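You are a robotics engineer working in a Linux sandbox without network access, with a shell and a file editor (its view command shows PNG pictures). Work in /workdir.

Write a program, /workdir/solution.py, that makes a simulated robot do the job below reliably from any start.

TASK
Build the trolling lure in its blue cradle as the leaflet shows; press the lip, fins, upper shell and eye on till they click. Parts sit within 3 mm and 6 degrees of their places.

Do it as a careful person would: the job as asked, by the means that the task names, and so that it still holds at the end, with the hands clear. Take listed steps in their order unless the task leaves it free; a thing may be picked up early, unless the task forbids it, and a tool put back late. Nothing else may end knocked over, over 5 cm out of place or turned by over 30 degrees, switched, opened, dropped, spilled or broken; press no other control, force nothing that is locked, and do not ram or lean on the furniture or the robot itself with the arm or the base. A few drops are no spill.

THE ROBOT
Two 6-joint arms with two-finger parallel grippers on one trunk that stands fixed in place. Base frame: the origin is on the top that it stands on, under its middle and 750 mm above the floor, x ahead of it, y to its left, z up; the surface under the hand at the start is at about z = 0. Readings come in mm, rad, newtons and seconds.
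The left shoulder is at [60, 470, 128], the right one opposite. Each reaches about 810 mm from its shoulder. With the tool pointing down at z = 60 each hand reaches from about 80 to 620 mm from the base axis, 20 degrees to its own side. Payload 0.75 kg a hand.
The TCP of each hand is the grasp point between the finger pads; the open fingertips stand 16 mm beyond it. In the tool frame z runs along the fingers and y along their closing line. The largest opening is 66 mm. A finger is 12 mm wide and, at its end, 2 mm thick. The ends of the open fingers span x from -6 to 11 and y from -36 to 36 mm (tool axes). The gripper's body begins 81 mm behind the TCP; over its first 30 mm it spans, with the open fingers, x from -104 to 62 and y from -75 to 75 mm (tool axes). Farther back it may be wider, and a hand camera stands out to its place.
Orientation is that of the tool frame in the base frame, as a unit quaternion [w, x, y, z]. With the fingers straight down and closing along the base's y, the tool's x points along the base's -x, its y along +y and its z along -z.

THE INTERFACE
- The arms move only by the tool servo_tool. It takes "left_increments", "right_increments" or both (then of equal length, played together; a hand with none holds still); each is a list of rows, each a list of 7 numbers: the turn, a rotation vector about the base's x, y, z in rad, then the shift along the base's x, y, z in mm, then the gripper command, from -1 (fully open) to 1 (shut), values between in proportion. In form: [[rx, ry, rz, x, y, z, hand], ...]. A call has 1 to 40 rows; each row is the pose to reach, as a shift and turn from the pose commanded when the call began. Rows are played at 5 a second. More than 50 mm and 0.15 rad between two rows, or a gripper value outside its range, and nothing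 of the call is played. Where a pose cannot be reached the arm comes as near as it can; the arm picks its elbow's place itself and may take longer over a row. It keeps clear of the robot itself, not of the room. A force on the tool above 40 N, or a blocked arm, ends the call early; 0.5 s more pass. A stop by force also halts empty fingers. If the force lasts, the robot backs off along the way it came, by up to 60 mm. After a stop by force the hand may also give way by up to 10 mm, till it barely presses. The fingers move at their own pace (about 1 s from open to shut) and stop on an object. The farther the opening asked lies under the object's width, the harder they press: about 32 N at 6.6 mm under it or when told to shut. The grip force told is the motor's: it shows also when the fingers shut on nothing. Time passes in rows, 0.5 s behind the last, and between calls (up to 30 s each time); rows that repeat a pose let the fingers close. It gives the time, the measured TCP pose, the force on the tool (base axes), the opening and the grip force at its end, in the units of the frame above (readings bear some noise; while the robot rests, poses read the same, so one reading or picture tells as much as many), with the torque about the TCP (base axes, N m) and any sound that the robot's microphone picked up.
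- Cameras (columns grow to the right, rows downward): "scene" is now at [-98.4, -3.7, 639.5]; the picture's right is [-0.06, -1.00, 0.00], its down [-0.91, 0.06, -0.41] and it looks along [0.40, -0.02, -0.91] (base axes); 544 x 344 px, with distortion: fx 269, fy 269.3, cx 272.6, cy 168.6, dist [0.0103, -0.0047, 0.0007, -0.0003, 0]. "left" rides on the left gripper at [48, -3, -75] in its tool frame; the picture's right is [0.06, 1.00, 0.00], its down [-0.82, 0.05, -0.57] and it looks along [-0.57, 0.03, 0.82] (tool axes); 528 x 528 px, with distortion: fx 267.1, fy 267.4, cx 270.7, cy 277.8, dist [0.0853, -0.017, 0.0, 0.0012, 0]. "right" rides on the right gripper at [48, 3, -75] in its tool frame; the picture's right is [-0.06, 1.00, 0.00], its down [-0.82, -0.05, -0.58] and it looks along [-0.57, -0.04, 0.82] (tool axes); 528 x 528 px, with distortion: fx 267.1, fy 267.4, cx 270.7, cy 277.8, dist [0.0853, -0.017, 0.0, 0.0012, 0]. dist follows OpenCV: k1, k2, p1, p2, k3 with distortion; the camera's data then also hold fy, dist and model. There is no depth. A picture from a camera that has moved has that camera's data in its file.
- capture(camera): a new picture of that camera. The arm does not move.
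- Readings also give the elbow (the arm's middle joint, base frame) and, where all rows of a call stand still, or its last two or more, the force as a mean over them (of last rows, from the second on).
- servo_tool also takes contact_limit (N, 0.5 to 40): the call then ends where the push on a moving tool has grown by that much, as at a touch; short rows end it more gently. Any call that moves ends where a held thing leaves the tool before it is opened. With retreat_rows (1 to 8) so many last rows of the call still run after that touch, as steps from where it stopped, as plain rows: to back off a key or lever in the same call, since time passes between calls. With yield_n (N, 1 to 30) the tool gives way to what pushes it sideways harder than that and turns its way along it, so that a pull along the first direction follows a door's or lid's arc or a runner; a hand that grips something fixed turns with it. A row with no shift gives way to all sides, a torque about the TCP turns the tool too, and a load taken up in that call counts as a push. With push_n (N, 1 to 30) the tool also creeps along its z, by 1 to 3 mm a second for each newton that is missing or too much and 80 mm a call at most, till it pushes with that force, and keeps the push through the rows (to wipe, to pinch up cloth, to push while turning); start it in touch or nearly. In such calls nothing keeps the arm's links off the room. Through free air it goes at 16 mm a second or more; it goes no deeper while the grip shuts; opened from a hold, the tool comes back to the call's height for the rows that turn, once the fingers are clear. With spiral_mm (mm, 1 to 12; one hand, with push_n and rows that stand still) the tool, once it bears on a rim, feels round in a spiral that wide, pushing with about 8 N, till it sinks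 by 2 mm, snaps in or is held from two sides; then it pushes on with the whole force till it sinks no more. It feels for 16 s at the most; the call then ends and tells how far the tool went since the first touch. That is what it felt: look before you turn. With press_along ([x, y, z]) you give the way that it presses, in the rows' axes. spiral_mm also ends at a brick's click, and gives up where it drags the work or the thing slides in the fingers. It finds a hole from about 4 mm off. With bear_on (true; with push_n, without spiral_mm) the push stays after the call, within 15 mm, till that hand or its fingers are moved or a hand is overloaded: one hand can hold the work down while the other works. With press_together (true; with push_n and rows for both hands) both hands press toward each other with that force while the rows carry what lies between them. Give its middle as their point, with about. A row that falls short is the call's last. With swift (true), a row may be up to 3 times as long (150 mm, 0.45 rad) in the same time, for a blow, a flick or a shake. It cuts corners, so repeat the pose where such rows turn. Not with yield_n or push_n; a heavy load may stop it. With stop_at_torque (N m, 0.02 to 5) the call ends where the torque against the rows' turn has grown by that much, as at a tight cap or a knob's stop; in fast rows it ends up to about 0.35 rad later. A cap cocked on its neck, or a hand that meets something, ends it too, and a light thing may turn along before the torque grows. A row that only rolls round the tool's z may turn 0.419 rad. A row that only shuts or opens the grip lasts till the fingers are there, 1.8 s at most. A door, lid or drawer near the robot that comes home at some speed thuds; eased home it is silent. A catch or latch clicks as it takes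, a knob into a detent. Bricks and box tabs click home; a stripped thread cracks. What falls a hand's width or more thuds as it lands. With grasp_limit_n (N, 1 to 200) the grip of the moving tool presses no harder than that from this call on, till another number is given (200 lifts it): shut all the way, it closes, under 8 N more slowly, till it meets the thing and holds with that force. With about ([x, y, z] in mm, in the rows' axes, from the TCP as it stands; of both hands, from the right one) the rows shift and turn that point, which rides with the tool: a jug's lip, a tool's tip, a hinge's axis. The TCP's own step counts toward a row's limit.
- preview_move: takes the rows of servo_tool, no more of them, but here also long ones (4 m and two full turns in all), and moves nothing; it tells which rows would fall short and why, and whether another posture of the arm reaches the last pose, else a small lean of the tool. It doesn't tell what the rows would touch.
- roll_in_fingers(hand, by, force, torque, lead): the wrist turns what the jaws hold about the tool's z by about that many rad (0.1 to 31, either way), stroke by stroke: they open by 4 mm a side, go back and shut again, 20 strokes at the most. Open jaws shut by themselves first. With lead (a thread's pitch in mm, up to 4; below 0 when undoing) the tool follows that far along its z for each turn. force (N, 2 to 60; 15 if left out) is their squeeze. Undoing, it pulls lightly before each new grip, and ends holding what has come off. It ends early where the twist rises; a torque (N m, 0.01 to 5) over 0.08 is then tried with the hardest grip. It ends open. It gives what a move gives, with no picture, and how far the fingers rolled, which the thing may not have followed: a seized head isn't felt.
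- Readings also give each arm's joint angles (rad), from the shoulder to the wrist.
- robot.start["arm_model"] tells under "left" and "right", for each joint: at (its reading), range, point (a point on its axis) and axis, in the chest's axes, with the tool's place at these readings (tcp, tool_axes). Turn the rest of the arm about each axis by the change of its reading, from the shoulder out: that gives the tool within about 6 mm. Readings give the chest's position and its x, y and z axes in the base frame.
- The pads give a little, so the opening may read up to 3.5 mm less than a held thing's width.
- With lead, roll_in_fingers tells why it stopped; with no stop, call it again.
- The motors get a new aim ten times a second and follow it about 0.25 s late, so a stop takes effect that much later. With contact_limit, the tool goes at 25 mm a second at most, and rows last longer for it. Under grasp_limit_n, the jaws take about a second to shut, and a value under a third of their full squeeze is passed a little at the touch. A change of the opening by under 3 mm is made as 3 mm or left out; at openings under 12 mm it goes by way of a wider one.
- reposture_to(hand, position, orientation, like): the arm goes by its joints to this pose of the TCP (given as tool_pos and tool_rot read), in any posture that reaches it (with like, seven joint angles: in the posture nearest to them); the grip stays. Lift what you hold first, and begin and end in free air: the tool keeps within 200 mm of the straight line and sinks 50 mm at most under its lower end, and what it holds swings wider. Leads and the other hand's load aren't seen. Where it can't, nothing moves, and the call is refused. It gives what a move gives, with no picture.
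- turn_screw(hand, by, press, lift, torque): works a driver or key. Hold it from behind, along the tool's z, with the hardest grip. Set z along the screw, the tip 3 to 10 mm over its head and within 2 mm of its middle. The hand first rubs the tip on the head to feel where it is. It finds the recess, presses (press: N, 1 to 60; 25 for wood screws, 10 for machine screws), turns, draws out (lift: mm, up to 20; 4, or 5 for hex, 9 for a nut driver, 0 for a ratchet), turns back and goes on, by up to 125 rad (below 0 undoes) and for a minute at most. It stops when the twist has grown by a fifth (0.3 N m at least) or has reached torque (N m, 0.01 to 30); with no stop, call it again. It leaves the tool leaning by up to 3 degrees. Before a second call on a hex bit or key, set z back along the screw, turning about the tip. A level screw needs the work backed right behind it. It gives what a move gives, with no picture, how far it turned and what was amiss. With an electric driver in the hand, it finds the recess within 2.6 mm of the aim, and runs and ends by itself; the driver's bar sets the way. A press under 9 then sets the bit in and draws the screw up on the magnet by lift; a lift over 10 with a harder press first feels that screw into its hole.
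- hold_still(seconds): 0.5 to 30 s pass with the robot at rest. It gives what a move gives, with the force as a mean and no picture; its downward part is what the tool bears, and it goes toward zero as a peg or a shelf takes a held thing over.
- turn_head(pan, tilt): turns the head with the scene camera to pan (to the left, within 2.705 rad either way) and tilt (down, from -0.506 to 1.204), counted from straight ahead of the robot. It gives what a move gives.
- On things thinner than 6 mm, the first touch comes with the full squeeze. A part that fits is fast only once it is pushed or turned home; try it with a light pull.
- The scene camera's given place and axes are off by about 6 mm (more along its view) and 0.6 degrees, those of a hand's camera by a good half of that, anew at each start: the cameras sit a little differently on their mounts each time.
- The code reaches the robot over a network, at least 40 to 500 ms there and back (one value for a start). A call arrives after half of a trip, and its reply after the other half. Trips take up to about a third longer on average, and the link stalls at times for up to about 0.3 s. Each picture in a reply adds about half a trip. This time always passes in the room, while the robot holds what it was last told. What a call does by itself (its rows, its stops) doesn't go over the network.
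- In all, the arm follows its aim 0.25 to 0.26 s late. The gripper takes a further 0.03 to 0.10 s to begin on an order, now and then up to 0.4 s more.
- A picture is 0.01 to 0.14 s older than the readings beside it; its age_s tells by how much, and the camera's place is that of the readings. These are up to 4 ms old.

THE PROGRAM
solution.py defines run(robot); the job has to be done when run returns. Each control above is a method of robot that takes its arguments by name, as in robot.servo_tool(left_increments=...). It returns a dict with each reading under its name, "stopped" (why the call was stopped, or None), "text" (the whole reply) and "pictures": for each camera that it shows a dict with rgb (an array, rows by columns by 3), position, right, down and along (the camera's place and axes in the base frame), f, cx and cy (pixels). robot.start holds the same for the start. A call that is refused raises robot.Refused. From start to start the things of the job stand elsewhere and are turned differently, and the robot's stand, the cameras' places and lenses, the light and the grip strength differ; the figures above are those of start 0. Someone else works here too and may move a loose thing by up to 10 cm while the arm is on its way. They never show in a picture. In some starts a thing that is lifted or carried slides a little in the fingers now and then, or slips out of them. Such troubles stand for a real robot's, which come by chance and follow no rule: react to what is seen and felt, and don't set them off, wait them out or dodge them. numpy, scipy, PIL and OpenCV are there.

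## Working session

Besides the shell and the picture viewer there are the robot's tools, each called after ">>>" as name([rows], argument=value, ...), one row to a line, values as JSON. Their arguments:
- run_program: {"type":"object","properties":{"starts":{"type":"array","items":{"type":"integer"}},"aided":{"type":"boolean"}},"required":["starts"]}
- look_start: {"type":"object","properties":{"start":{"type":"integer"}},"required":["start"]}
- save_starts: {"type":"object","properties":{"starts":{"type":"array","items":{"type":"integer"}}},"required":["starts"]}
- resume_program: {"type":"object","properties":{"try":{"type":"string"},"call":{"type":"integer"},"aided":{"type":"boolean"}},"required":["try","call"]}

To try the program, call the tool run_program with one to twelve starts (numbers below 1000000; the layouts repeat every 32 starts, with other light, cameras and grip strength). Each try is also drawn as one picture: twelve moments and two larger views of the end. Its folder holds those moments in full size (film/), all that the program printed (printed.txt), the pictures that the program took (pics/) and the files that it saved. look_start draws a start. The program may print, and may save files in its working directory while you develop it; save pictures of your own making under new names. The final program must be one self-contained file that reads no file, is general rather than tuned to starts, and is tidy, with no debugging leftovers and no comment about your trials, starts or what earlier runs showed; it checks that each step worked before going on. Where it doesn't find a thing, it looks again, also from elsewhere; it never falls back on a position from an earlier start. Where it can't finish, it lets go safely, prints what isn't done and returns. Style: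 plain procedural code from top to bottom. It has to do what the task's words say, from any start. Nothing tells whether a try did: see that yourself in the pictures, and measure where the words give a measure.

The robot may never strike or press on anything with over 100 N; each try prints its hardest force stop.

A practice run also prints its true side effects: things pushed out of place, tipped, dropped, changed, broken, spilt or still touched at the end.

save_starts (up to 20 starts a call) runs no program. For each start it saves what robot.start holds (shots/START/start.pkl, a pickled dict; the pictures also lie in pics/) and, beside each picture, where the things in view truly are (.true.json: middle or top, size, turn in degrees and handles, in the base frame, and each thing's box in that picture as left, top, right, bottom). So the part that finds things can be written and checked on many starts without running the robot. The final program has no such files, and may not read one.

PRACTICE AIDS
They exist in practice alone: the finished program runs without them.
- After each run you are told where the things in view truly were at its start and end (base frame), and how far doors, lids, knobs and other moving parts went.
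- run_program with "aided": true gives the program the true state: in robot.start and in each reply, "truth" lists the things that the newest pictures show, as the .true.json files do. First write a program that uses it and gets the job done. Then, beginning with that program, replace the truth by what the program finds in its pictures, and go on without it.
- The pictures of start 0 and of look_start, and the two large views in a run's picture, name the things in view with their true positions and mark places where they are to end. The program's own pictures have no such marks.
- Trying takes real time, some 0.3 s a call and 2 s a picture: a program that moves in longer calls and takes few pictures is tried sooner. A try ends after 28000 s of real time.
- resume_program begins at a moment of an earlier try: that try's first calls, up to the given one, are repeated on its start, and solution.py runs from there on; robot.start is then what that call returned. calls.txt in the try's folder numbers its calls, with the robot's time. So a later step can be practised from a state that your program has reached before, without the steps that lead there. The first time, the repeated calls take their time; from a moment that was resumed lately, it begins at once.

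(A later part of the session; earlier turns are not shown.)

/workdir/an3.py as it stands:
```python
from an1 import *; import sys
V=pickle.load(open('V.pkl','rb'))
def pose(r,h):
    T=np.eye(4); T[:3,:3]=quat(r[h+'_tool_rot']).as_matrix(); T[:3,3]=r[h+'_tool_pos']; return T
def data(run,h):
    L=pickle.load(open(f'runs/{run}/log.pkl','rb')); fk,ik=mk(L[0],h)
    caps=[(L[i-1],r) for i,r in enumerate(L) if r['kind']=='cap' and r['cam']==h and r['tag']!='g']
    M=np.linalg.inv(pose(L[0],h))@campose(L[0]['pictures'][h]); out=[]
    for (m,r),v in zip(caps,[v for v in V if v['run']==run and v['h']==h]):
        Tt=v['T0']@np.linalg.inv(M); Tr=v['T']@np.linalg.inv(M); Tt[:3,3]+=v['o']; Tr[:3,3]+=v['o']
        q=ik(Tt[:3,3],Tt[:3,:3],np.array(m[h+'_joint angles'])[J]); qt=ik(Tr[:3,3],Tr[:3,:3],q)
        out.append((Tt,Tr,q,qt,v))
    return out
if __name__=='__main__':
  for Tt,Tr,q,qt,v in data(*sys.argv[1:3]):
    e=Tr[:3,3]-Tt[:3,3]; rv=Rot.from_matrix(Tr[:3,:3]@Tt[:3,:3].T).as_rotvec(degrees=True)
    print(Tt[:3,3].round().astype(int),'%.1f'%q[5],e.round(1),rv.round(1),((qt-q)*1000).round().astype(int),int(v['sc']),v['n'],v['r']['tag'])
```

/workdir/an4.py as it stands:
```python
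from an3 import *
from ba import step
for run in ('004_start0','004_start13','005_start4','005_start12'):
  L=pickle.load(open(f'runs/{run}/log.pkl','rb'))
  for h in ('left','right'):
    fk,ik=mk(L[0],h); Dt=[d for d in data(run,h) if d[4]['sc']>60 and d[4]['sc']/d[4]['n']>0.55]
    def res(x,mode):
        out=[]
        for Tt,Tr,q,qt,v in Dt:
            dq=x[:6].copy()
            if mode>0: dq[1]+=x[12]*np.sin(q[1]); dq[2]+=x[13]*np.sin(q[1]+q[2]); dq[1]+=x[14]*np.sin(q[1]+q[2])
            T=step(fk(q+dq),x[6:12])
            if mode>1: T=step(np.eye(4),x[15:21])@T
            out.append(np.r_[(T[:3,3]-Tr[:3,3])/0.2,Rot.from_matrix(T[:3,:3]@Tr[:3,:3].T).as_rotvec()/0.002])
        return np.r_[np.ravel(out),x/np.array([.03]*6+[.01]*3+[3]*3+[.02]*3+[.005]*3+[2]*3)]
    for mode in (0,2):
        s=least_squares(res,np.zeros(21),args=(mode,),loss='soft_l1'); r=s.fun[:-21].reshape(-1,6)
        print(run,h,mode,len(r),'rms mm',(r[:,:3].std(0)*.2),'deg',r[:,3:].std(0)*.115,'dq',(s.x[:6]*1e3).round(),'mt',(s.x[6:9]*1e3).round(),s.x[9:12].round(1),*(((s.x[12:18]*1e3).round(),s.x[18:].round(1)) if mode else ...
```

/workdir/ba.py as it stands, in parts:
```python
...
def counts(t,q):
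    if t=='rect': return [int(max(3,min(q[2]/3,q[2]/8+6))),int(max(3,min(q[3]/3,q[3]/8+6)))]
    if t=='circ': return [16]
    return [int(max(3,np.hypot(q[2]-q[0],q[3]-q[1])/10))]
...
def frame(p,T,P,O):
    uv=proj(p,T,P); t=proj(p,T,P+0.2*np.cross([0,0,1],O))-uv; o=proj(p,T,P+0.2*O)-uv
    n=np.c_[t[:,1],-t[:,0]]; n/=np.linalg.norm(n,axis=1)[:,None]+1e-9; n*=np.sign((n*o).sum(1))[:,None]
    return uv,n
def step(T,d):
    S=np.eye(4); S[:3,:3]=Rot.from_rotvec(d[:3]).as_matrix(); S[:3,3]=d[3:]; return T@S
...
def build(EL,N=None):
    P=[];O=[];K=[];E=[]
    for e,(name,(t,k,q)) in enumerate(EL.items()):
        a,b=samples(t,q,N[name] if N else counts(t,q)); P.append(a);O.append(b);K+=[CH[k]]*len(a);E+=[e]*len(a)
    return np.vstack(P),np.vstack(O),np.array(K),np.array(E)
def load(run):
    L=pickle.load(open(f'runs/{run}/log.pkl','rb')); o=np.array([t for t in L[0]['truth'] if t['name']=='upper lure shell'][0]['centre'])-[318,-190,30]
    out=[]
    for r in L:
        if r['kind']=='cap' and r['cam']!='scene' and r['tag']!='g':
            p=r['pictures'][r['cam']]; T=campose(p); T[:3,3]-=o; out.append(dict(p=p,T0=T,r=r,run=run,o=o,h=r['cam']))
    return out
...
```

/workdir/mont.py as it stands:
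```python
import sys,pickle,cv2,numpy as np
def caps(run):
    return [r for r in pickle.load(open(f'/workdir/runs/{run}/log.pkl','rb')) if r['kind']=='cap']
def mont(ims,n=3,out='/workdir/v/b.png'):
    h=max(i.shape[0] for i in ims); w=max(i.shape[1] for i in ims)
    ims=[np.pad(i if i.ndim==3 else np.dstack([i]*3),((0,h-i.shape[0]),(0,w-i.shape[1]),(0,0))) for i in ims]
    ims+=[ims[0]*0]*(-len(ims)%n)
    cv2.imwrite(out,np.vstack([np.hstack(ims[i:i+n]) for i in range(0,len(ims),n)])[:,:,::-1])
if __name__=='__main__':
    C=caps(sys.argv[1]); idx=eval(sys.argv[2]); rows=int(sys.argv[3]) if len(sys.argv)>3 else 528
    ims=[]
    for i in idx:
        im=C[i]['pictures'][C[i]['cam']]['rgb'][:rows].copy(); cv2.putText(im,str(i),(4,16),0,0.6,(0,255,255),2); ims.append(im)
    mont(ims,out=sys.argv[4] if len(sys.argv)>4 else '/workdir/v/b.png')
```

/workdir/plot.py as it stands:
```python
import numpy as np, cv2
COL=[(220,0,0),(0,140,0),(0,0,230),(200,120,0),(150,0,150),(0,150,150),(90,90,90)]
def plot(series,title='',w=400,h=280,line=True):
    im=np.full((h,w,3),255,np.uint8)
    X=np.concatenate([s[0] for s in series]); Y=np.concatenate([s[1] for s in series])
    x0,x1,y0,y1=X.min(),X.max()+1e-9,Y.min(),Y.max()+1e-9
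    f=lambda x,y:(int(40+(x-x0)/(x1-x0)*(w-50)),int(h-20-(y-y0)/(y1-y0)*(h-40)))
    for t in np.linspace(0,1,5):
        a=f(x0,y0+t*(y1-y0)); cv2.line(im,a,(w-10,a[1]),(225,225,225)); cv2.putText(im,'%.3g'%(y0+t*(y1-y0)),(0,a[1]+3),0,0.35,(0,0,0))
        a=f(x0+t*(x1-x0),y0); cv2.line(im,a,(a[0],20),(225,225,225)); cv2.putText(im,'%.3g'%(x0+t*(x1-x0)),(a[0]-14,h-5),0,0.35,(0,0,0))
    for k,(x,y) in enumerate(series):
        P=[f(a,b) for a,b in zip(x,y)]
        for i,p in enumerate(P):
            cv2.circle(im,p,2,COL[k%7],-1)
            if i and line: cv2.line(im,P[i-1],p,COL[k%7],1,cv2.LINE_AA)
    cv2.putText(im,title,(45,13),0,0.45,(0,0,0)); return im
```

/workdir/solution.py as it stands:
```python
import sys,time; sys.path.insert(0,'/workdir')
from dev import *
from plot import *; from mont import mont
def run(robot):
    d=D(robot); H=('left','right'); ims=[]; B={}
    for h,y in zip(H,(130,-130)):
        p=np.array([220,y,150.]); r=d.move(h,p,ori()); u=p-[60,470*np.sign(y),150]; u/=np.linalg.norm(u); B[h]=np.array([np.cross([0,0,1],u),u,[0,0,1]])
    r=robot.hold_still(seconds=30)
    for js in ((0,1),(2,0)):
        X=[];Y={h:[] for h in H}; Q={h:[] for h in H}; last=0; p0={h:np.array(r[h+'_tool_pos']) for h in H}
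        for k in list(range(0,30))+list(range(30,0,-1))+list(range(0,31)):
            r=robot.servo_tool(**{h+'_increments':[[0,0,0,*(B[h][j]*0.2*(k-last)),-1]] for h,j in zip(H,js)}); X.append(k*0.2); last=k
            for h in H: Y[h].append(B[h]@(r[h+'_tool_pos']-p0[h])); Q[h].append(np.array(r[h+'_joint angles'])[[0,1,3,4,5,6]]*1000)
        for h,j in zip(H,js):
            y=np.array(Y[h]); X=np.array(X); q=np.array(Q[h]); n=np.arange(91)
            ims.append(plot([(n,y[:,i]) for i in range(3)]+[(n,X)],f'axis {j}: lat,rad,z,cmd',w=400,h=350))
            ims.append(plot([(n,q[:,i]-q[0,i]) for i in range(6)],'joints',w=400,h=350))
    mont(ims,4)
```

View /workdir/v/b.png

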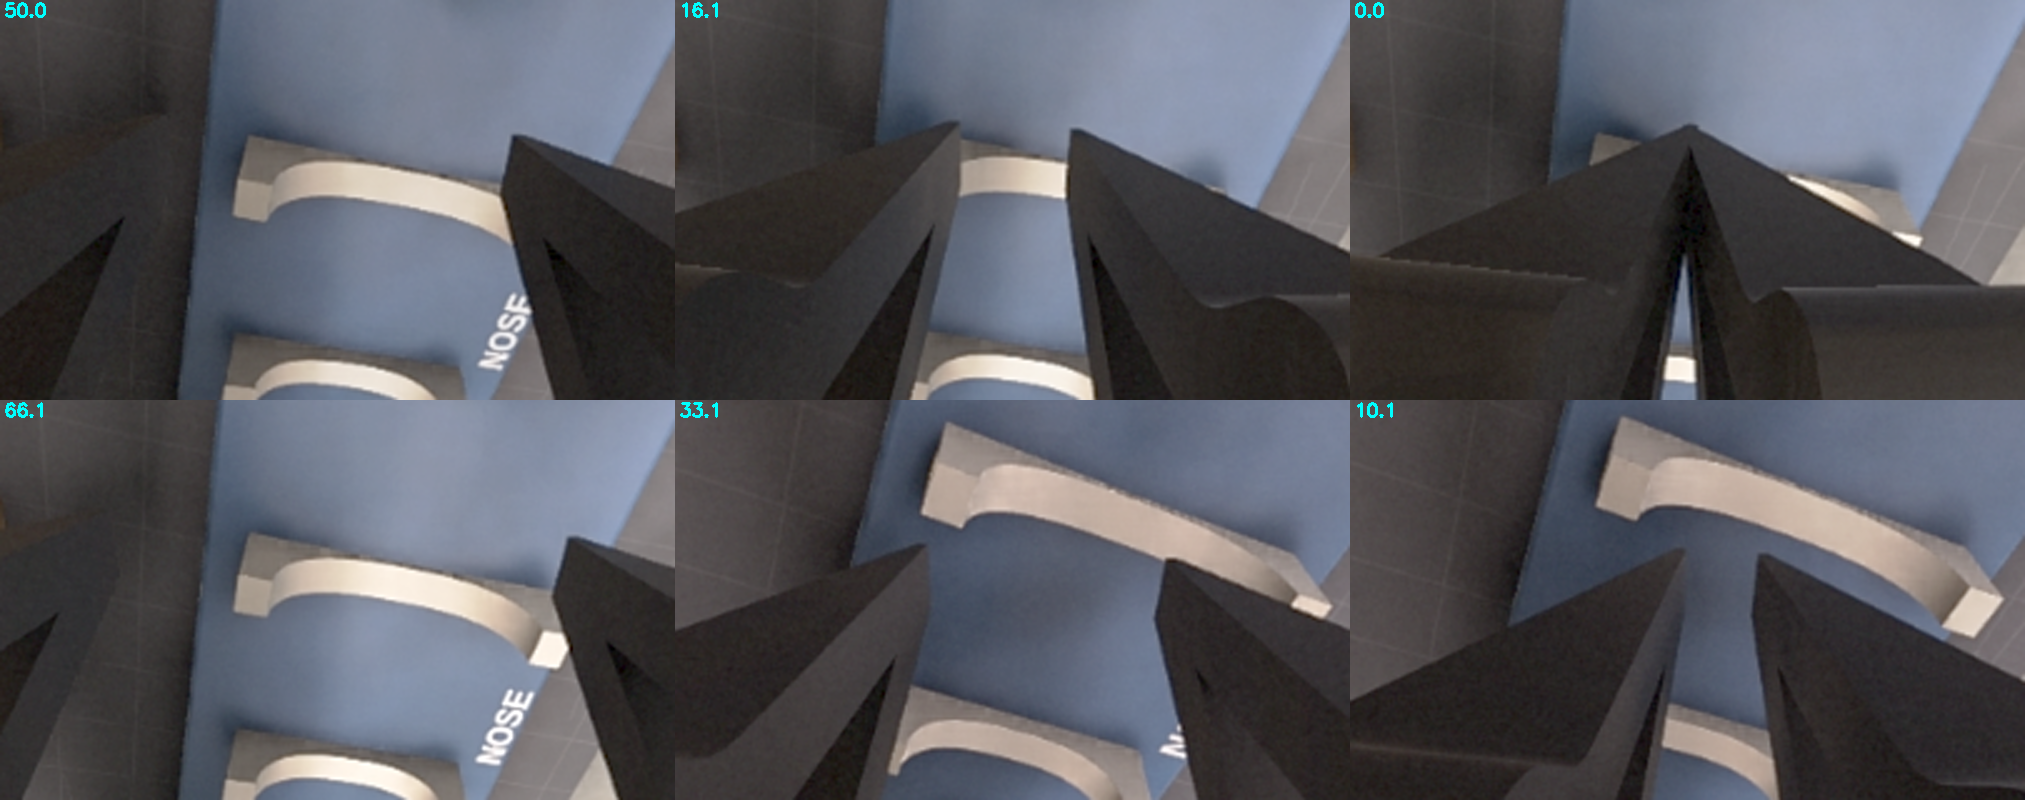

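View /workdir/runs/011_start4/film/05_104s.png

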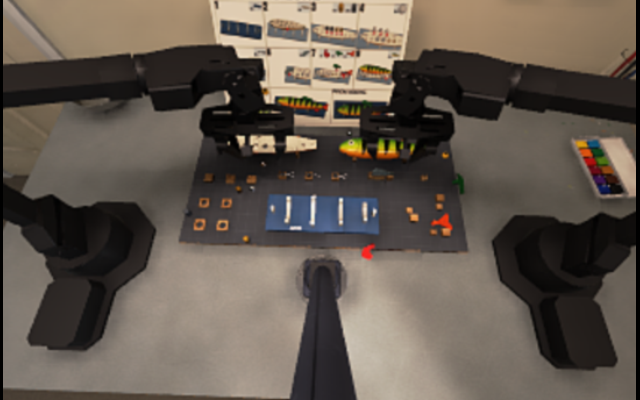

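```bash
mkdir -p /workdir/src /workdir/old && cd /workdir
cat > src/a_frames.py <<'E'
"""Builds the trolling lure in its cradle.

Lengths are in mm, angles in rad. Poses are 4 x 4 matrices in the mat's frame (origin under the
mat's middle, x away from the robot, y toward the cradle's nose, z up from the table) unless they
are called readings, which are in the robot's base frame.
"""
import cv2
import numpy as np
from scipy.spatial import ConvexHull, cKDTree
from scipy.spatial.transform import Rotation

HANDS = ('left', 'right')
OTHER = {'left': 'right', 'right': 'left'}
UP = np.array([0.0, 0.0, 1.0])
DOWN = np.diag([-1.0, 1.0, -1.0])


# ---------------------------------------------------------------- frames

def unit(v):
    v = np.asarray(v, float)
    return v / (np.linalg.norm(v, axis=-1, keepdims=True) + 1e-12)


def spin(axis, angle):
    """Rotation matrices about x, y or z (axis 0, 1 or 2)."""
    i, j = (axis + 1) % 3, (axis + 2) % 3
    R = np.zeros(np.shape(angle) + (3, 3))
    R[..., axis, axis] = 1
    R[..., i, i] = R[..., j, j] = np.cos(angle)
    R[..., j, i] = np.sin(angle)
    R[..., i, j] = -np.sin(angle)
    return R


def turn(vector):
    vector = np.asarray(vector, float)
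    return Rotation.from_rotvec(vector.reshape(-1, 3)).as_matrix().reshape(vector.shape + (3,))


def turn_vector(R):
    return Rotation.from_matrix(R.reshape(-1, 3, 3)).as_rotvec().reshape(R.shape[:-1])


def pose(place=(0, 0, 0), R=np.eye(3)):
    place = np.asarray(place, float)
    T = np.zeros(np.broadcast_shapes(place.shape[:-1], R.shape[:-2]) + (4, 4))
    T[..., :3, :3], T[..., :3, 3], T[..., 3, 3] = R, place, 1
    return T


def inverse(T):
    return np.linalg.inv(T)


def nudged(T, step):
    """T turned by step[:3] and shifted by step[3:], both in its own axes."""
    return T @ pose(step[..., 3:], turn(step[..., :3]))


def gap(A, B):
    """The step that nudges A to B."""
    D = inverse(A) @ B
    return np.concatenate([turn_vector(D[..., :3, :3]), D[..., :3, 3]], -1)


def shifted(T, by):
    return pose(by) @ T


def carry(T, points):
    return points @ np.swapaxes(T[..., :3, :3], -1, -2) + T[..., None, :3, 3]
E
cat > src/b_arm.py <<'E'


# ---------------------------------------------------------------- the arms

JOINT_LOW = np.array([-2.9, -1.2, 0.3, -1.5, 0.4, -2.9])
JOINT_HIGH = np.array([2.9, 1.35, 2.7, 1.5, 2.12, 2.9])
FRICTION_BAND = np.array([2.5, 18.0, 6.0, 3.0, 4.5, 2.0]) / 1000
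# How far off each may be: joint zeros, sag, the base on the mat, the camera on its mount.
CALIBRATION_SPREAD = np.array([.03] * 6 + [.015] * 3 + [.005, .005, .02, 8, 8, 2] + [.006] * 3 + [3] * 3)
POSE_NOISE = np.array([.0012] * 3 + [.2] * 3)
ARMS = {}


def read_pose(reply, hand):
    w, x, y, z = reply[hand + '_tool_rot']
    return pose(reply[hand + '_tool_pos'], Rotation.from_quat([x, y, z, w]).as_matrix())


def forward(hand, q):
    """The reading that belongs to these joint angles."""
    upper, fore, tool = ARMS[hand]['links']
    A = spin(2, q[..., 0]) @ spin(1, q[..., 1])
    B = A @ spin(1, q[..., 2])
    R = B @ spin(2, q[..., 3]) @ spin(1, q[..., 4]) @ spin(2, q[..., 5])
    return pose(ARMS[hand]['shoulder'] + upper * A[..., 2] + fore * B[..., 2] + tool * R[..., 2], R)


def backward(hand, reading):
    """The joint angles of a reading; out of reach, the elbow comes out straight."""
    upper, fore, tool = ARMS[hand]['links']
    wrist = reading[..., :3, 3] - tool * reading[..., :3, 2] - ARMS[hand]['shoulder']
    waist = np.arctan2(wrist[..., 1], wrist[..., 0])
    bend = np.arccos(np.clip(((wrist ** 2).sum(-1) - upper ** 2 - fore ** 2) / (2 * upper * fore), -1, 1))
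    lean = (np.arctan2(np.hypot(wrist[..., 0], wrist[..., 1]), wrist[..., 2])
            - np.arctan2(fore * np.sin(bend), upper + fore * np.cos(bend)))
    W = spin(1, -lean - bend) @ spin(2, -waist) @ reading[..., :3, :3]
    return np.stack([waist, lean, bend, np.arctan2(W[..., 1, 2], W[..., 0, 2]),
                     np.arccos(np.clip(W[..., 2, 2], -1, 1)), np.arctan2(W[..., 2, 1], -W[..., 2, 0])], -1)


def joint_errors(q, calibration):
    errors = calibration[..., :6] + 0 * q
    upper, fore = np.sin(q[..., 1]), np.sin(q[..., 1] + q[..., 2])
    errors[..., 1] += calibration[..., 6] * upper + calibration[..., 7] * fore
    errors[..., 2] += calibration[..., 8] * fore
    return errors


def base_pose(hand, calibration):
    """Takes the base frame to the mat's frame, with corrections about the hand's shoulder."""
    shoulder = pose(ARMS[hand]['shoulder'])
    return ARMS[hand]['base'] @ nudged(shoulder, calibration[..., 9:15]) @ inverse(shoulder)


def true_pose(hand, q, calibration):
    return base_pose(hand, calibration) @ forward(hand, q + joint_errors(q, calibration))


def lens_pose(hand, q, calibration):
    return true_pose(hand, q, calibration) @ nudged(ARMS[hand]['mount'], calibration[..., 15:])


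def tool(hand):
    """Where the hand truly is."""
    return true_pose(hand, ARMS[hand]['q'], ARMS[hand]['calibration'])


def joints_for(hand, T):
    calibration = ARMS[hand]['calibration']
    q = backward(hand, inverse(base_pose(hand, calibration)) @ T)
    return q - joint_errors(q, calibration)


def joint_room(hand, T):
    """How far the joints stay from their limits at T; below zero it is out of reach."""
    q = joints_for(hand, T)
    return np.minimum(q - JOINT_LOW, JOINT_HIGH - q).min(-1)


def slopes(function, x, size):
    """The value of a function of many rows at x, and its derivatives along the last axis."""
    values = function(x + np.vstack([0 * size, np.diag(size)]))
    return values[0], np.moveaxis(values[1:] - values[0], 0, -1) / size


def calibrate(hand):
    """Fits the arm's errors to all that its camera has told about its own place."""
    arm = ARMS[hand]
    q, seen, certainty = (np.array(column) for column in zip(*arm['sightings']))
    x = arm['calibration']
    for attempt in range(3):
        miss, J = slopes(lambda c: gap(seen, lens_pose(hand, q, c[:, None])), x, CALIBRATION_SPREAD / 100)
        surprise = np.einsum('ni,nij,nj->n', miss, certainty, miss)
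        W = certainty / (1 + surprise / 12)[:, None, None] if attempt else certainty
        H = np.einsum('nia,nij,njb->ab', J, W, J, optimize=True) + np.diag(CALIBRATION_SPREAD ** -2)
        g = np.einsum('nia,nij,nj->a', J, W, miss, optimize=True) + x / CALIBRATION_SPREAD ** 2
        H[15:, 15:] += arm['mount certainty']
        g[15:] += arm['mount certainty'] @ (x[15:] - arm['mount error'])
        x = x - np.linalg.solve(H, g)
    arm['calibration'], arm['doubt'] = x, np.linalg.inv(H)


def meet_arms(robot):
    for hand in HANDS:
        model = robot.start['arm_model'][hand]
        points = np.array([model['point'][k] for k in (1, 3, 5)] + [model['tcp']])
        reading = read_pose(robot.start, hand)
        ARMS[hand] = {
            'shoulder': points[0] + robot.start['chest position'],
            'links': np.linalg.norm(np.diff(points, axis=0), axis=1),
            'mount': inverse(reading) @ picture_pose(robot.start['pictures'][hand]),
            'base': pose(), 'calibration': np.zeros(21), 'doubt': np.diag(CALIBRATION_SPREAD ** 2),
            'mount error': np.zeros(6), 'mount certainty': np.zeros((6, 6)), 'sightings': [],
            'slack': np.zeros(6), 'grip': -1.0, 'width': robot.start[hand + '_gripper_width']}
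        ARMS[hand]['q'] = backward(hand, reading)


# ---------------------------------------------------------------- moving
#
# Each joint rests somewhere inside a band of friction about its command. 'slack' follows how far
# the command is ahead of the joint, so that a move can take up that play.

def note_reply(reply, hand=None, commanded=0.0):
    for side in HANDS:
        arm = ARMS[side]
        q = backward(side, read_pose(reply, side))
        arm['slack'] = arm['slack'] + (commanded if side == hand else 0) - (q - arm['q'])
        arm['slack'] = np.clip(arm['slack'], -FRICTION_BAND, FRICTION_BAND)
        arm['q'], arm['width'] = q, reply[side + '_gripper_width']
    return reply


def play(robot, hand, path, hold=1, **options):
    """Commands a path of readings, which begins at the present command."""
    arm = ARMS[hand]
    aim = arm['q'] + arm['slack']
    start = forward(hand, aim)
    path = np.concatenate([path] + [path[-1:]] * hold)
    rows = np.c_[turn_vector(path[:, :3, :3] @ start[:3, :3].T).round(5),
                 (path[:, :3, 3] - start[:3, 3]).round(3), np.full(len(path), arm['grip'])]
    reply = robot.servo_tool(**{hand + '_increments': rows.tolist()}, **options)
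    note_reply(reply, hand, backward(hand, path[-1]) - aim)
    if reply['stopped']:
        arm['slack'] = np.zeros(6)
    return reply


def slide(robot, hand, by, pace=4.0, hold=1, **options):
    """Shifts the command along a line, without turning it."""
    arm = ARMS[hand]
    by = np.asarray(by, float) @ base_pose(hand, arm['calibration'])[:3, :3]
    count = int(np.clip(np.ceil(np.linalg.norm(by) / pace), 1, 40 - hold))
    path = shifted(forward(hand, arm['q'] + arm['slack']), np.outer(np.arange(1, count + 1) / count, by))
    return play(robot, hand, path, hold, **options)


def move(robot, hand, T, pace=30.0):
    """Goes to T along a straight line, with the wrist turning the way its joints allow."""
    arm = ARMS[hand]
    goal = joints_for(hand, T)
    while True:
        aim = arm['q'] + arm['slack']
        ahead = np.clip(arm['slack'] + 3 * (goal - arm['q']), -FRICTION_BAND, FRICTION_BAND)
        ends = forward(hand, np.array([aim, goal + ahead]))
        line = ends[1, :3, 3] - ends[0, :3, 3]
        swing = turn_vector(forward(hand, np.linspace(aim, goal, 21)[1:])[:, :3, :3]
                            @ inverse(forward(hand, np.linspace(aim, goal, 21)[:-1])[:, :3, :3]))
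        count = int(max(np.linalg.norm(line) / pace, 20 * np.linalg.norm(swing, axis=1).max() / 0.11)) + 2
        share = np.arange(1, count + 1) / count
        share = (share - 0.25 * np.sin(2 * np.pi * share) / (2 * np.pi))[:38, None]
        path = forward(hand, aim + share * (goal + ahead - aim))
        path[:, :3, 3] = ends[0, :3, 3] + share * line
        reply = play(robot, hand, path)
        if reply['stopped'] or count <= 38:
            return reply


def shift_command(hand, wanted):
    """The shift of the command that takes up the joints' play and then moves the tool as wanted."""
    arm = ARMS[hand]
    T = tool(hand)
    J = slopes(lambda q: gap(T, true_pose(hand, q, arm['calibration'])), arm['q'], np.full(6, 1e-4))[1]
    to_joints, to_tool = np.linalg.inv(J)[:, 3:] @ T[:3, :3].T, T[:3, :3] @ J[3:]
    by = np.array(wanted, float)
    for _ in range(60):
        ahead = arm['slack'] + to_joints @ by
        by += 0.4 * (wanted - to_tool @ (ahead - np.clip(ahead, -FRICTION_BAND, FRICTION_BAND)))
    return by


def settle(robot, hand, T, within=0.3, tries=8):
    """Brings the tool from nearby to T in small steps; tells whether it got there."""
    for _ in range(2):
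        if np.linalg.norm(gap(tool(hand), T)[:3]) > 0.02:
            move(robot, hand, T, 8.0)
    for _ in range(tries):
        miss = T[:3, 3] - tool(hand)[:3, 3]
        if np.hypot(miss[0], miss[1]) < within and abs(miss[2]) < 2 * within:
            return True
        slide(robot, hand, shift_command(hand, miss), hold=0)
    return False


def open_to(robot, hand, width):
    ARMS[hand]['grip'] = float(np.clip(1 - width / 33, -1, 1))
    return slide(robot, hand, (0, 0, 0), hold=1)
E
cat > src/c_sight.py <<'E'


# ---------------------------------------------------------------- the kit's fixed parts

MAT_HALF, MAT_TOP = np.array([145.0, 310.0]), 10.0
# Flat tops as x, y, length along x, length along y, height.
PLATE = (-72, 3, 83.5, 245.5, 21.7)
HOLDERS = ([(-105, y, 23, 23, 16) for y in (270, 220)] + [(-53, y, 21, 21, 16) for y in (270, 220)]
           + [(8, y, 18.6, 18.6, 20.8) for y in (270, 220, 170)] + [(22, y, 17, 18, 20.3) for y in (100, 38, -24)]
           + [(28, -120.8, 14, 38, 21.8), (28, -150.8, 14, 14, 24), (28, -231.7, 12, 12, 20)]
           + [(x, y, 16, 16, 22.5) for x, y in ((-24, -260.7), (-75, -197.3), (-105, -262.6))]
           + [(x, y, 12, 12, 18) for x, y in ((-45, -257.6), (-55, -189.8), (-105, -237.7))])
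POSTS = ([(-71, y, 12, 6, 41.5) for y in (111.5, -107.4)]
         + [(-72 + side * out, y, 7, 8, 40) for y, out in ((78, 26.1), (24, 30), (-36, 25.7), (-88, 17.3))
            for side in (-1, 1)])


def kit_edges():
    """Points on the kit's edges: place, outward direction, brighter side (0: a line), warm or cold."""
    rows = []
    tops = ([(top, 1, 1) for top in HOLDERS] + [(top, 1, 0) for top in POSTS]
            + [(PLATE, 1, -1), ((0, 0, *2 * MAT_HALF, MAT_TOP), -1, 0)])
    for (x, y, *size, z), bright, warm in tops:
        for axis in (0, 1):
            length = size[1 - axis]
            for along in np.linspace(-1, 1, int(max(3, min(length / 3, length / 8 + 6)))) * (length / 2 - 1.8):
                for out in (np.eye(3)[axis], -np.eye(3)[axis]):
                    rows.append([*(x, y, z) + out * size[axis] / 2 + along * np.eye(3)[1 - axis], *out, bright, warm])
    for x in np.arange(-135, 140, 20):
        for y in np.arange(-290, 300, 20):
            if abs(x - PLATE[0]) > 50 or abs(y - PLATE[1]) > 135:
                rows += [[x, y + 10, MAT_TOP, 1, 0, 0, 0, 0], [x + 10, y, MAT_TOP, 0, 1, 0, 0, 0]]
    rows = np.array(rows)
    return rows[:, :3], rows[:, 3:6], rows[:, 6], rows[:, 7]


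KIT_POINTS, KIT_OUTWARD, KIT_BRIGHT, KIT_WARM = kit_edges()


# ---------------------------------------------------------------- pictures

def picture_pose(picture):
    u, _, v = np.linalg.svd(np.array([picture['right'], picture['down'], picture['along']], float).T)
    return pose(picture['position'], u @ v)


def make_view(picture, T):
    rgb = np.asarray(picture['rgb'])
    return {'rgb': rgb, 'pose': T, 'free': np.ones(rgb.shape[:2], np.uint8),
            'value': cv2.GaussianBlur(rgb.max(2).astype(np.float32), (0, 0), 0.8),
            'focal': np.array([picture['f'], picture.get('fy', picture['f'])]),
            'centre': np.array([picture['cx'], picture['cy']]),
            'dist': np.array(picture.get('dist', [0.0] * 5), float)}


def project(view, points, T=None):
    seen = carry(inverse(view['pose'] if T is None else T), points)
    x, y = (seen[..., k] / np.maximum(seen[..., 2], 1.0) for k in (0, 1))
    r2 = np.minimum(x * x + y * y, 3.0)
    k1, k2, p1, p2, k3 = view['dist']
    radial = 1 + r2 * (k1 + r2 * (k2 + r2 * k3))
    return np.stack([x * radial + 2 * p1 * x * y + p2 * (r2 + 2 * x * x),
                     y * radial + 2 * p2 * x * y + p1 * (r2 + 2 * y * y)], -1) * view['focal'] + view['centre']


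def rays(view, pixels):
    flat = (np.asarray(pixels, float).reshape(-1, 1, 2) - view['centre']) / view['focal']
    flat = cv2.undistortPoints(flat, np.eye(3), view['dist']).reshape(-1, 2)
    return unit(np.c_[flat, np.ones(len(flat))]) @ view['pose'][:3, :3].T


def on_level(view, pixels, height):
    eye, along = view['pose'][:3, 3], rays(view, pixels)
    return eye + along * ((height - eye[2]) / np.minimum(along[:, 2], -1e-3))[:, None]


def sample(image, pixels, smooth=True):
    """The image at these pixels, and zero outside it."""
    flat = pixels.astype(np.float32).reshape(-1, 2)
    grid = np.resize(flat, (len(flat) // 1024 + 1, 1024, 2))
    values = cv2.remap(image, grid, None, cv2.INTER_LINEAR if smooth else cv2.INTER_NEAREST)
    return values.reshape(-1, *image.shape[2:])[:len(flat)].reshape(pixels.shape[:-1] + image.shape[2:])


def image_normals(view, points, along, outward):
    """Where edge points show, and the direction across the edge in the picture, pointing outward."""
    at, ahead, out = (project(view, points + step) for step in (0, 0.2 * along, 0.2 * outward))
    normal = unit((ahead - at)[:, ::-1] * [1, -1])
    return at, normal * np.where((normal * (out - at)).sum(1) < 0, -1, 1)[:, None]


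def find_edges(view, at, normal, bright, reach):
    """The nearest strong edges or lines across the given pixels, and how much each counts."""
    steps = np.arange(-reach - 2, reach + 2.01, 0.5)
    aside = normal[:, ::-1] * [1, -1] * np.where(bright == 0, 4.0, 1.0)[:, None]
    profile = sum(sample(view['value'], (at + k * aside)[:, None] + steps[:, None] * normal[:, None])
                  for k in (-1, -0.5, 0, 0.5, 1)) / 5
    strength = np.where(bright[:, None] == 0, profile[:, 4:-4] - (profile[:, :-8] + profile[:, 8:]) / 2,
                        (profile[:, 2:-6] - profile[:, 6:-2]) * bright[:, None])
    before, here, after = strength[:, :-2], strength[:, 1:-1], strength[:, 2:]
    score = np.where((here >= before) & (here >= after), here, 0) * np.exp(-(steps[5:-5] / reach) ** 2)
    best = np.arange(len(at)), score.argmax(1)
    before, here, after = before[best], here[best], after[best]
    offset = steps[5:-5][best[1]] + np.clip((before - after) / np.minimum(before - 2 * here + after, -1e-6) / 4, -.5, .5)
    weight = np.where(bright == 0, np.clip((here - 1) / 6, 0, 0.5) * (here < 25), np.clip((here - 4) / 15, 0, 1))
    return at + normal * offset[:, None], weight * (score[best] > 0)


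def fit_camera(view, edges, expected, doubt, reaches):
    """Moves the view till the edges lie on those in its picture; tells how sure that is and the share found."""
    prior = np.linalg.inv(doubt)
    for reach in reaches:
        at, normal = image_normals(view, *edges[:3])
        use = (sample(view['free'], at, False) > 0) & ((edges[3] != 0) | (reach < 5))
        if use.sum() < 12:
            return np.zeros((6, 6)), 0.0, 0.0
        points, normal, bright = edges[0][use], normal[use], edges[3][use]
        found, weight = find_edges(view, at[use], normal, bright, reach)
        for _ in range(3):
            miss, J = slopes(lambda d: ((project(view, points, nudged(view['pose'], d)) - found) * normal).sum(-1),
                             np.zeros(6), POSE_NOISE / 10)
            W = weight / (1 + (4 * miss / reach) ** 2) ** 2 * 8 / reach
            H = J.T @ (J * W[:, None])
            view['pose'] = nudged(view['pose'], -np.linalg.solve(
                H + prior, J.T @ (W * miss) + prior @ gap(expected, view['pose'])))
    agree = (weight / (1 + (miss / 0.7) ** 2))[bright != 0].sum()
    return H, agree, agree / max((bright != 0).sum(), 1)


def rough_camera_poses(view, count=6):
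    """Turns of the camera that bring the wooden and blue edges near those in the picture."""
    at, normal = image_normals(view, KIT_POINTS, np.cross(UP, KIT_OUTWARD), KIT_OUTWARD)
    use = (KIT_WARM != 0) & (np.abs(at - view['centre']).max(1) < 290)
    warmth = cv2.GaussianBlur(view['rgb'][..., 0].astype(np.float32) - view['rgb'][..., 2], (0, 0), 3)
    rise = np.dstack([cv2.Sobel(warmth, cv2.CV_32F, *k) * view['free'] for k in ((1, 0), (0, 1))])
    J = slopes(lambda d: project(view, KIT_POINTS[use], view['pose'] @ pose(R=turn(d))), np.zeros(3), np.full(3, .01))[1]
    angles = np.radians(np.arange(-8.8, 8.9, 0.8))
    turns = np.stack(np.meshgrid(angles, angles, angles[1::2]), -1).reshape(-1, 3)
    fall = -(sample(rise, at[use] + np.einsum('nca,ka->knc', J, turns), False) * normal[use]).sum(-1)
    score = np.tanh(fall * KIT_WARM[use] / 25).sum(1)
    best = []
    for _ in range(count):
        best.append(turns[score.argmax()])
        score[np.abs(turns - best[-1]).max(1) < 0.03] = -np.inf
    return view['pose'] @ pose(R=turn(best))


def look(robot, hand):
    """A picture of the hand's camera with its true pose. Each one improves the arm's calibration."""
    arm = ARMS[hand]
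    picture = robot.capture(camera=hand)['pictures'][hand]
    reading = forward(hand, arm['q'])
    reading[:3, 3] = picture['position'] - reading[:3, :3] @ arm['mount'][:3, 3]
    q = backward(hand, reading)
    expected = lens_pose(hand, q, arm['calibration'])
    view = make_view(picture, expected)
    view['hand'], view['tool'] = hand, inverse(nudged(arm['mount'], arm['calibration'][15:]))
    mask_fingers(view, arm['width'])
    J = slopes(lambda c: gap(expected, lens_pose(hand, q, c)), arm['calibration'], CALIBRATION_SPREAD / 100)[1]
    doubt = J @ arm['doubt'] @ J.T + np.diag(POSE_NOISE ** 2)
    edges = KIT_POINTS, np.cross(UP, KIT_OUTWARD), KIT_OUTWARD, KIT_BRIGHT
    blur = np.sqrt(np.trace(doubt[:3, :3]) + np.trace(doubt[3:, 3:]) / expected[2, 3] ** 2) * view['focal'][0]
    fits = []
    for start in [expected] + (list(rough_camera_poses(view)) if blur > 6 else []):
        view['pose'] = start
        reaches = (12, 8, 5, 3, 2) if blur > 3 else (4, 3, 2)
        fits.append((*fit_camera(view, edges, expected, doubt, reaches), view['pose']))
    certainty, agree, view['share'], view['pose'] = max(fits, key=lambda fit: fit[1])
    if blur > 3 and (agree < 50 or view['share'] < 0.45):
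        view['pose'] = expected
    elif agree > 15:
        certainty = np.linalg.inv(np.linalg.inv(certainty + np.diag(POSE_NOISE ** -2) / 1e4) + np.diag(POSE_NOISE ** 2))
        own = np.linalg.solve(np.linalg.inv(doubt) + fits[0][0] * 0 + np.eye(6) * 0, np.zeros(6))
        arm['sightings'].append((q, view['pose'], certainty))
        calibrate(hand)
    view['blur'], view['agree'], view['expected'] = blur, agree, expected
    return view
E
```

```text
(no output)
```

```bash
cd /workdir && sed -i '/own = np.linalg.solve/d' src/c_sight.py && cat > build.py <<'E'
import glob,sys
def source(): return ''.join(open(f).read() for f in sorted(glob.glob('/workdir/src/*.py')))
if __name__=='__main__':
    if len(sys.argv)>1:   # dev: python3 build.py exp.py
        open('/workdir/solution.py','w').write(source()+'\n\n'+open('/workdir/harness.py').read()+'\n\n'+open(sys.argv[1]).read())
    else: open('/workdir/solution.py','w').write(source())
    compile(open('/workdir/solution.py').read(),'solution.py','exec')
E
cat > lib.py <<'E'
import glob,pickle,time,sys,os,json
for _f in sorted(glob.glob('/workdir/src/*.py')): exec(compile(open(_f).read(),_f,'exec'))
from mont import mont
np.set_printoptions(precision=2,suppress=True,linewidth=190)
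def dots(view,P,s=1,im=None,c=(0,255,255),gamma=1):
    if im is None: im=cv2.resize((255*(view['rgb']/255.)**gamma).astype(np.uint8),None,fx=s,fy=s,interpolation=cv2.INTER_CUBIC)
    for u in project(view,np.asarray(P,float)):
        if (np.abs(u)<900).all(): cv2.circle(im,tuple(((u+.5)*s-.5).round().astype(int)),1 if s>1 else 0,c,-1)
    return im
E
cat > t1.py <<'E'
from lib import *
from scipy.optimize import least_squares
cams=[]
for run in ('005_start4','005_start12'):
    L=pickle.load(open(f'runs/{run}/log.pkl','rb'))
    for h in HANDS:
        M=inverse(read_pose(L[0],h))@picture_pose(L[0]['pictures'][h])
        cams.append((M,[(make_view(r['pictures'][h],M),L[i-1][h+'_gripper_width']) for i,r in enumerate(L) if r['kind']=='cap' and r['tag']=='g' and r['cam']==h]))
def fe(s,w):
    t,cx,cy,dx=s; rows=[]
    for sg in (1,-1):
        for u in np.arange(2,32,2.): rows.append([6+cx*u,sg*(w/2+t+cy*u),16-u,cx,sg*cy,-1,1,0,0])
        if w>8:
            for u in np.arange(2,36,3.): rows.append([-6-dx*u,sg*w/2,16-u,-dx,0,-1,0,-sg,0])
            for u in np.arange(-4,5,2.): rows.append([u,sg*w/2,16,1,0,0,0,-sg,0])
    r=np.array(rows); return r[:,:3],r[:,3:6],r[:,6:]
best=[]
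for cx in np.arange(0,0.5,0.04):
  for cy in np.arange(0.1,1.2,0.04):
    sc=0
    for M,vs in cams[:2]:
        for v,w in vs[:5]:
            P,A,O=fe([0.8,cx,cy,0],w); at,n=image_normals(v,P,A,O); k=O[:,0]>0
            sc+=(np.tanh((sample(v['value'],at+n*6)-sample(v['value'],at-n*6))/20))[k].sum()
    best.append((sc,cx,cy))
print(sorted(best)[-3:])
x=np.r_[0.8,max(best)[1:],0,np.zeros(24)]
for reach in (10,8,6,4,3,2,2):
    obs=[]
    for c,(M,vs) in enumerate(cams):
        for v,w in vs:
            v['pose']=nudged(M,x[4+6*c:10+6*c]); P,A,O=fe(x[:4],w); at,n=image_normals(v,P,A,O); f,wt=find_edges(v,at,n,-np.ones(len(P)),reach); obs.append((c,v,w,f,n,wt))
    def res(x):
        return np.concatenate([((project(v,fe(x[:4],w)[0],nudged(cams[c][0],x[4+6*c:10+6*c]))-f)*n).sum(1)*wt/(reach/4) for c,v,w,f,n,wt in obs]+[x[4:]/np.tile([.003]*3+[2]*3,4)])
    s=least_squares(res,x,loss='cauchy',x_scale=np.r_[1,.01,.01,.01,np.tile([.003]*3+[1]*3,4)],max_nfev=8); x=s.x
print(x[:4].round(3),np.median(np.abs(s.fun))*.5); print(x[4:].reshape(4,6)*[1e3,1e3,1e3,1,1,1])
mont([dots(v,fe(x[:4],w)[0],3,gamma=.55)[570:1000,400:1200] for c,v,w,f,n,wt in [obs[k] for k in (0,2,10,19)]],2)
E
python3 t1.py; python3 an4.py | grep 005 | grep ' 2 ' | sed 's/.*mt//'
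```

```text
[(np.float32(131.04898), np.float64(0.16), np.float64(1.1800000000000004)), (np.float32(131.13145), np.float64(0.2), np.float64(1.0200000000000002)), (np.float32(131.82034), np.float64(0.16), np.float64(1.1400000000000003))]
[ 2.56  0.18 -0.47  0.12] 0.0
[[ -0.4   -2.25   0.18   0.61   5.07   3.66]
 [-24.66  -9.52 -23.34   1.57   5.73  -7.7 ]
 [  0.12 -17.56  -1.01   1.22   0.13   7.  ]
 [ -0.13  15.57   0.72  -1.28   2.94   3.67]]
 [ 2. -7. -2.] [-0.8  2.4 -1. ] [ 0.  2. -4.  2.  1.  4.] [-1.3 -0.5 -1. ]
 [ 0. -7.  3.] [-1.2 -0.5 -2. ] [  1.  11. -11.  -3.   4.   1.] [0.3 0.4 1.7]
 [ 1. -4. -2.] [ 0.1 -2.3  4.7] [ 2.  1. -5. -1. -4.  2.] [-0.4  3.3  0. ]
 [-7. -4. -2.] [ 0.4 -0.1 -0.3] [  1.  18. -13.  -0.   2.  -6.] [-1.7  0.3  0.7]
```

View /workdir/v/b.png

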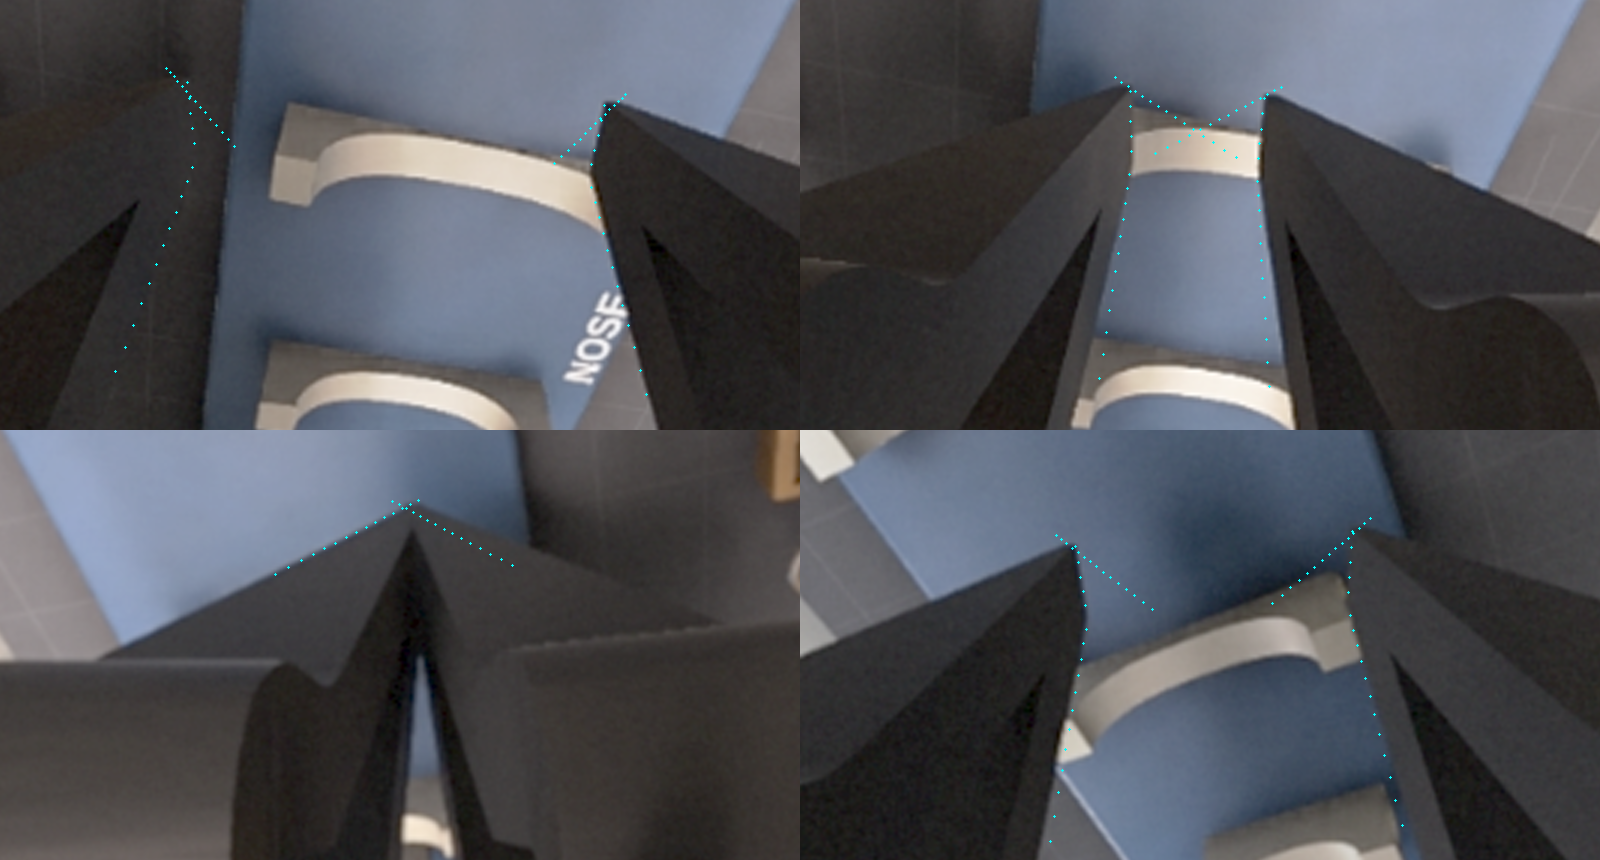

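```bash
cd /workdir && cat > t1.py <<'E'
from lib import *
from scipy.optimize import least_squares
cams=[]
for run in ('005_start4','005_start12'):
    L=pickle.load(open(f'runs/{run}/log.pkl','rb'))
    for h in HANDS:
        M=inverse(read_pose(L[0],h))@picture_pose(L[0]['pictures'][h])
        cams.append((M,[(make_view(r['pictures'][h],M),L[i-1][h+'_gripper_width']) for i,r in enumerate(L) if r['kind']=='cap' and r['tag']=='g' and r['cam']==h]))
def fe(s,w):
    t,cx,cy,dx,dy,w0=s; rows=[]; w=w+w0
    for sg in (1,-1):
        for u in np.arange(2,32,2.): rows.append([6+cx*u,sg*(w/2+t+cy*u),16-u,cx,sg*cy,-1,1,sg,0])
        if w>8:
            for u in np.arange(2,36,3.): rows.append([-6-dx*u,sg*(w/2+dy*u),16-u,-dx,0,-1,0,-sg,0])
            for u in np.arange(-4,5,2.): rows.append([u,sg*w/2,16,1,0,0,0,-sg,0])
    r=np.array(rows); return r[:,:3],r[:,3:6],r[:,6:]
for cy in (.3,.5,.7):
    v=cams[0][1][2][0]; print(cy,project(v,fe([.8,.18,cy,0,0,0],16.1)[0][[32,46]]).ravel())
x=np.r_[0.8,.18,.7,0.12,0,0,np.zeros(24)]
for reach in (16,12,10,8,6,4,3,2,2):
    obs=[]
    for c,(M,vs) in enumerate(cams):
        for v,w in vs:
            v['pose']=nudged(M,x[6+6*c:12+6*c]); P,A,O=fe(x[:6],w); at,n=image_normals(v,P,A,O); f,wt=find_edges(v,at,n,-np.ones(len(P)),reach); obs.append((c,v,w,f,n,wt))
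    def res(x):
        return np.concatenate([((project(v,fe(x[:6],w)[0],nudged(cams[c][0],x[6+6*c:12+6*c]))-f)*n).sum(1)*wt/(reach/4) for c,v,w,f,n,wt in obs]+[x[6:]/np.tile([.003]*3+[2]*3,4)*2,(x[:6]-[.8,.18,.7,.12,0,0])/[1,.2,.3,.2,.05,.5]])
    s=least_squares(res,x,loss='soft_l1',x_scale=np.r_[1,.01,.01,.01,.01,1,np.tile([.003]*3+[1]*3,4)],max_nfev=12); x=s.x
print(x[:6].round(3),np.percentile(np.abs(s.fun),[50,75,90])*.5); print(x[6:].reshape(4,6)*[1e3,1e3,1e3,1,1,1])
mont([dots(v,fe(x[:6],w)[0],3,gamma=.55)[570:1000,400:1200] for c,v,w,f,n,wt in [obs[k] for k in (0,2,10,19)]],2)
E
python3 t1.py
```

```text
0.3 [240.98 231.76 199.45 258.59]
0.5 [239.87 231.7  176.15 257.35]
0.7 [238.76 231.63 152.41 256.06]
[-2.56  0.15  0.56  0.33  0.1  -0.06] [0.12 0.32 0.59]
[[-0.96 -0.29  0.95  0.27  5.03  3.12]
 [ 1.11 -3.02  3.43 -0.57  7.29 -0.66]
 [ 0.11 -1.22 -0.41 -0.48 -0.12  6.98]
 [-0.68  2.18  4.9   0.11  2.74  3.49]]
```

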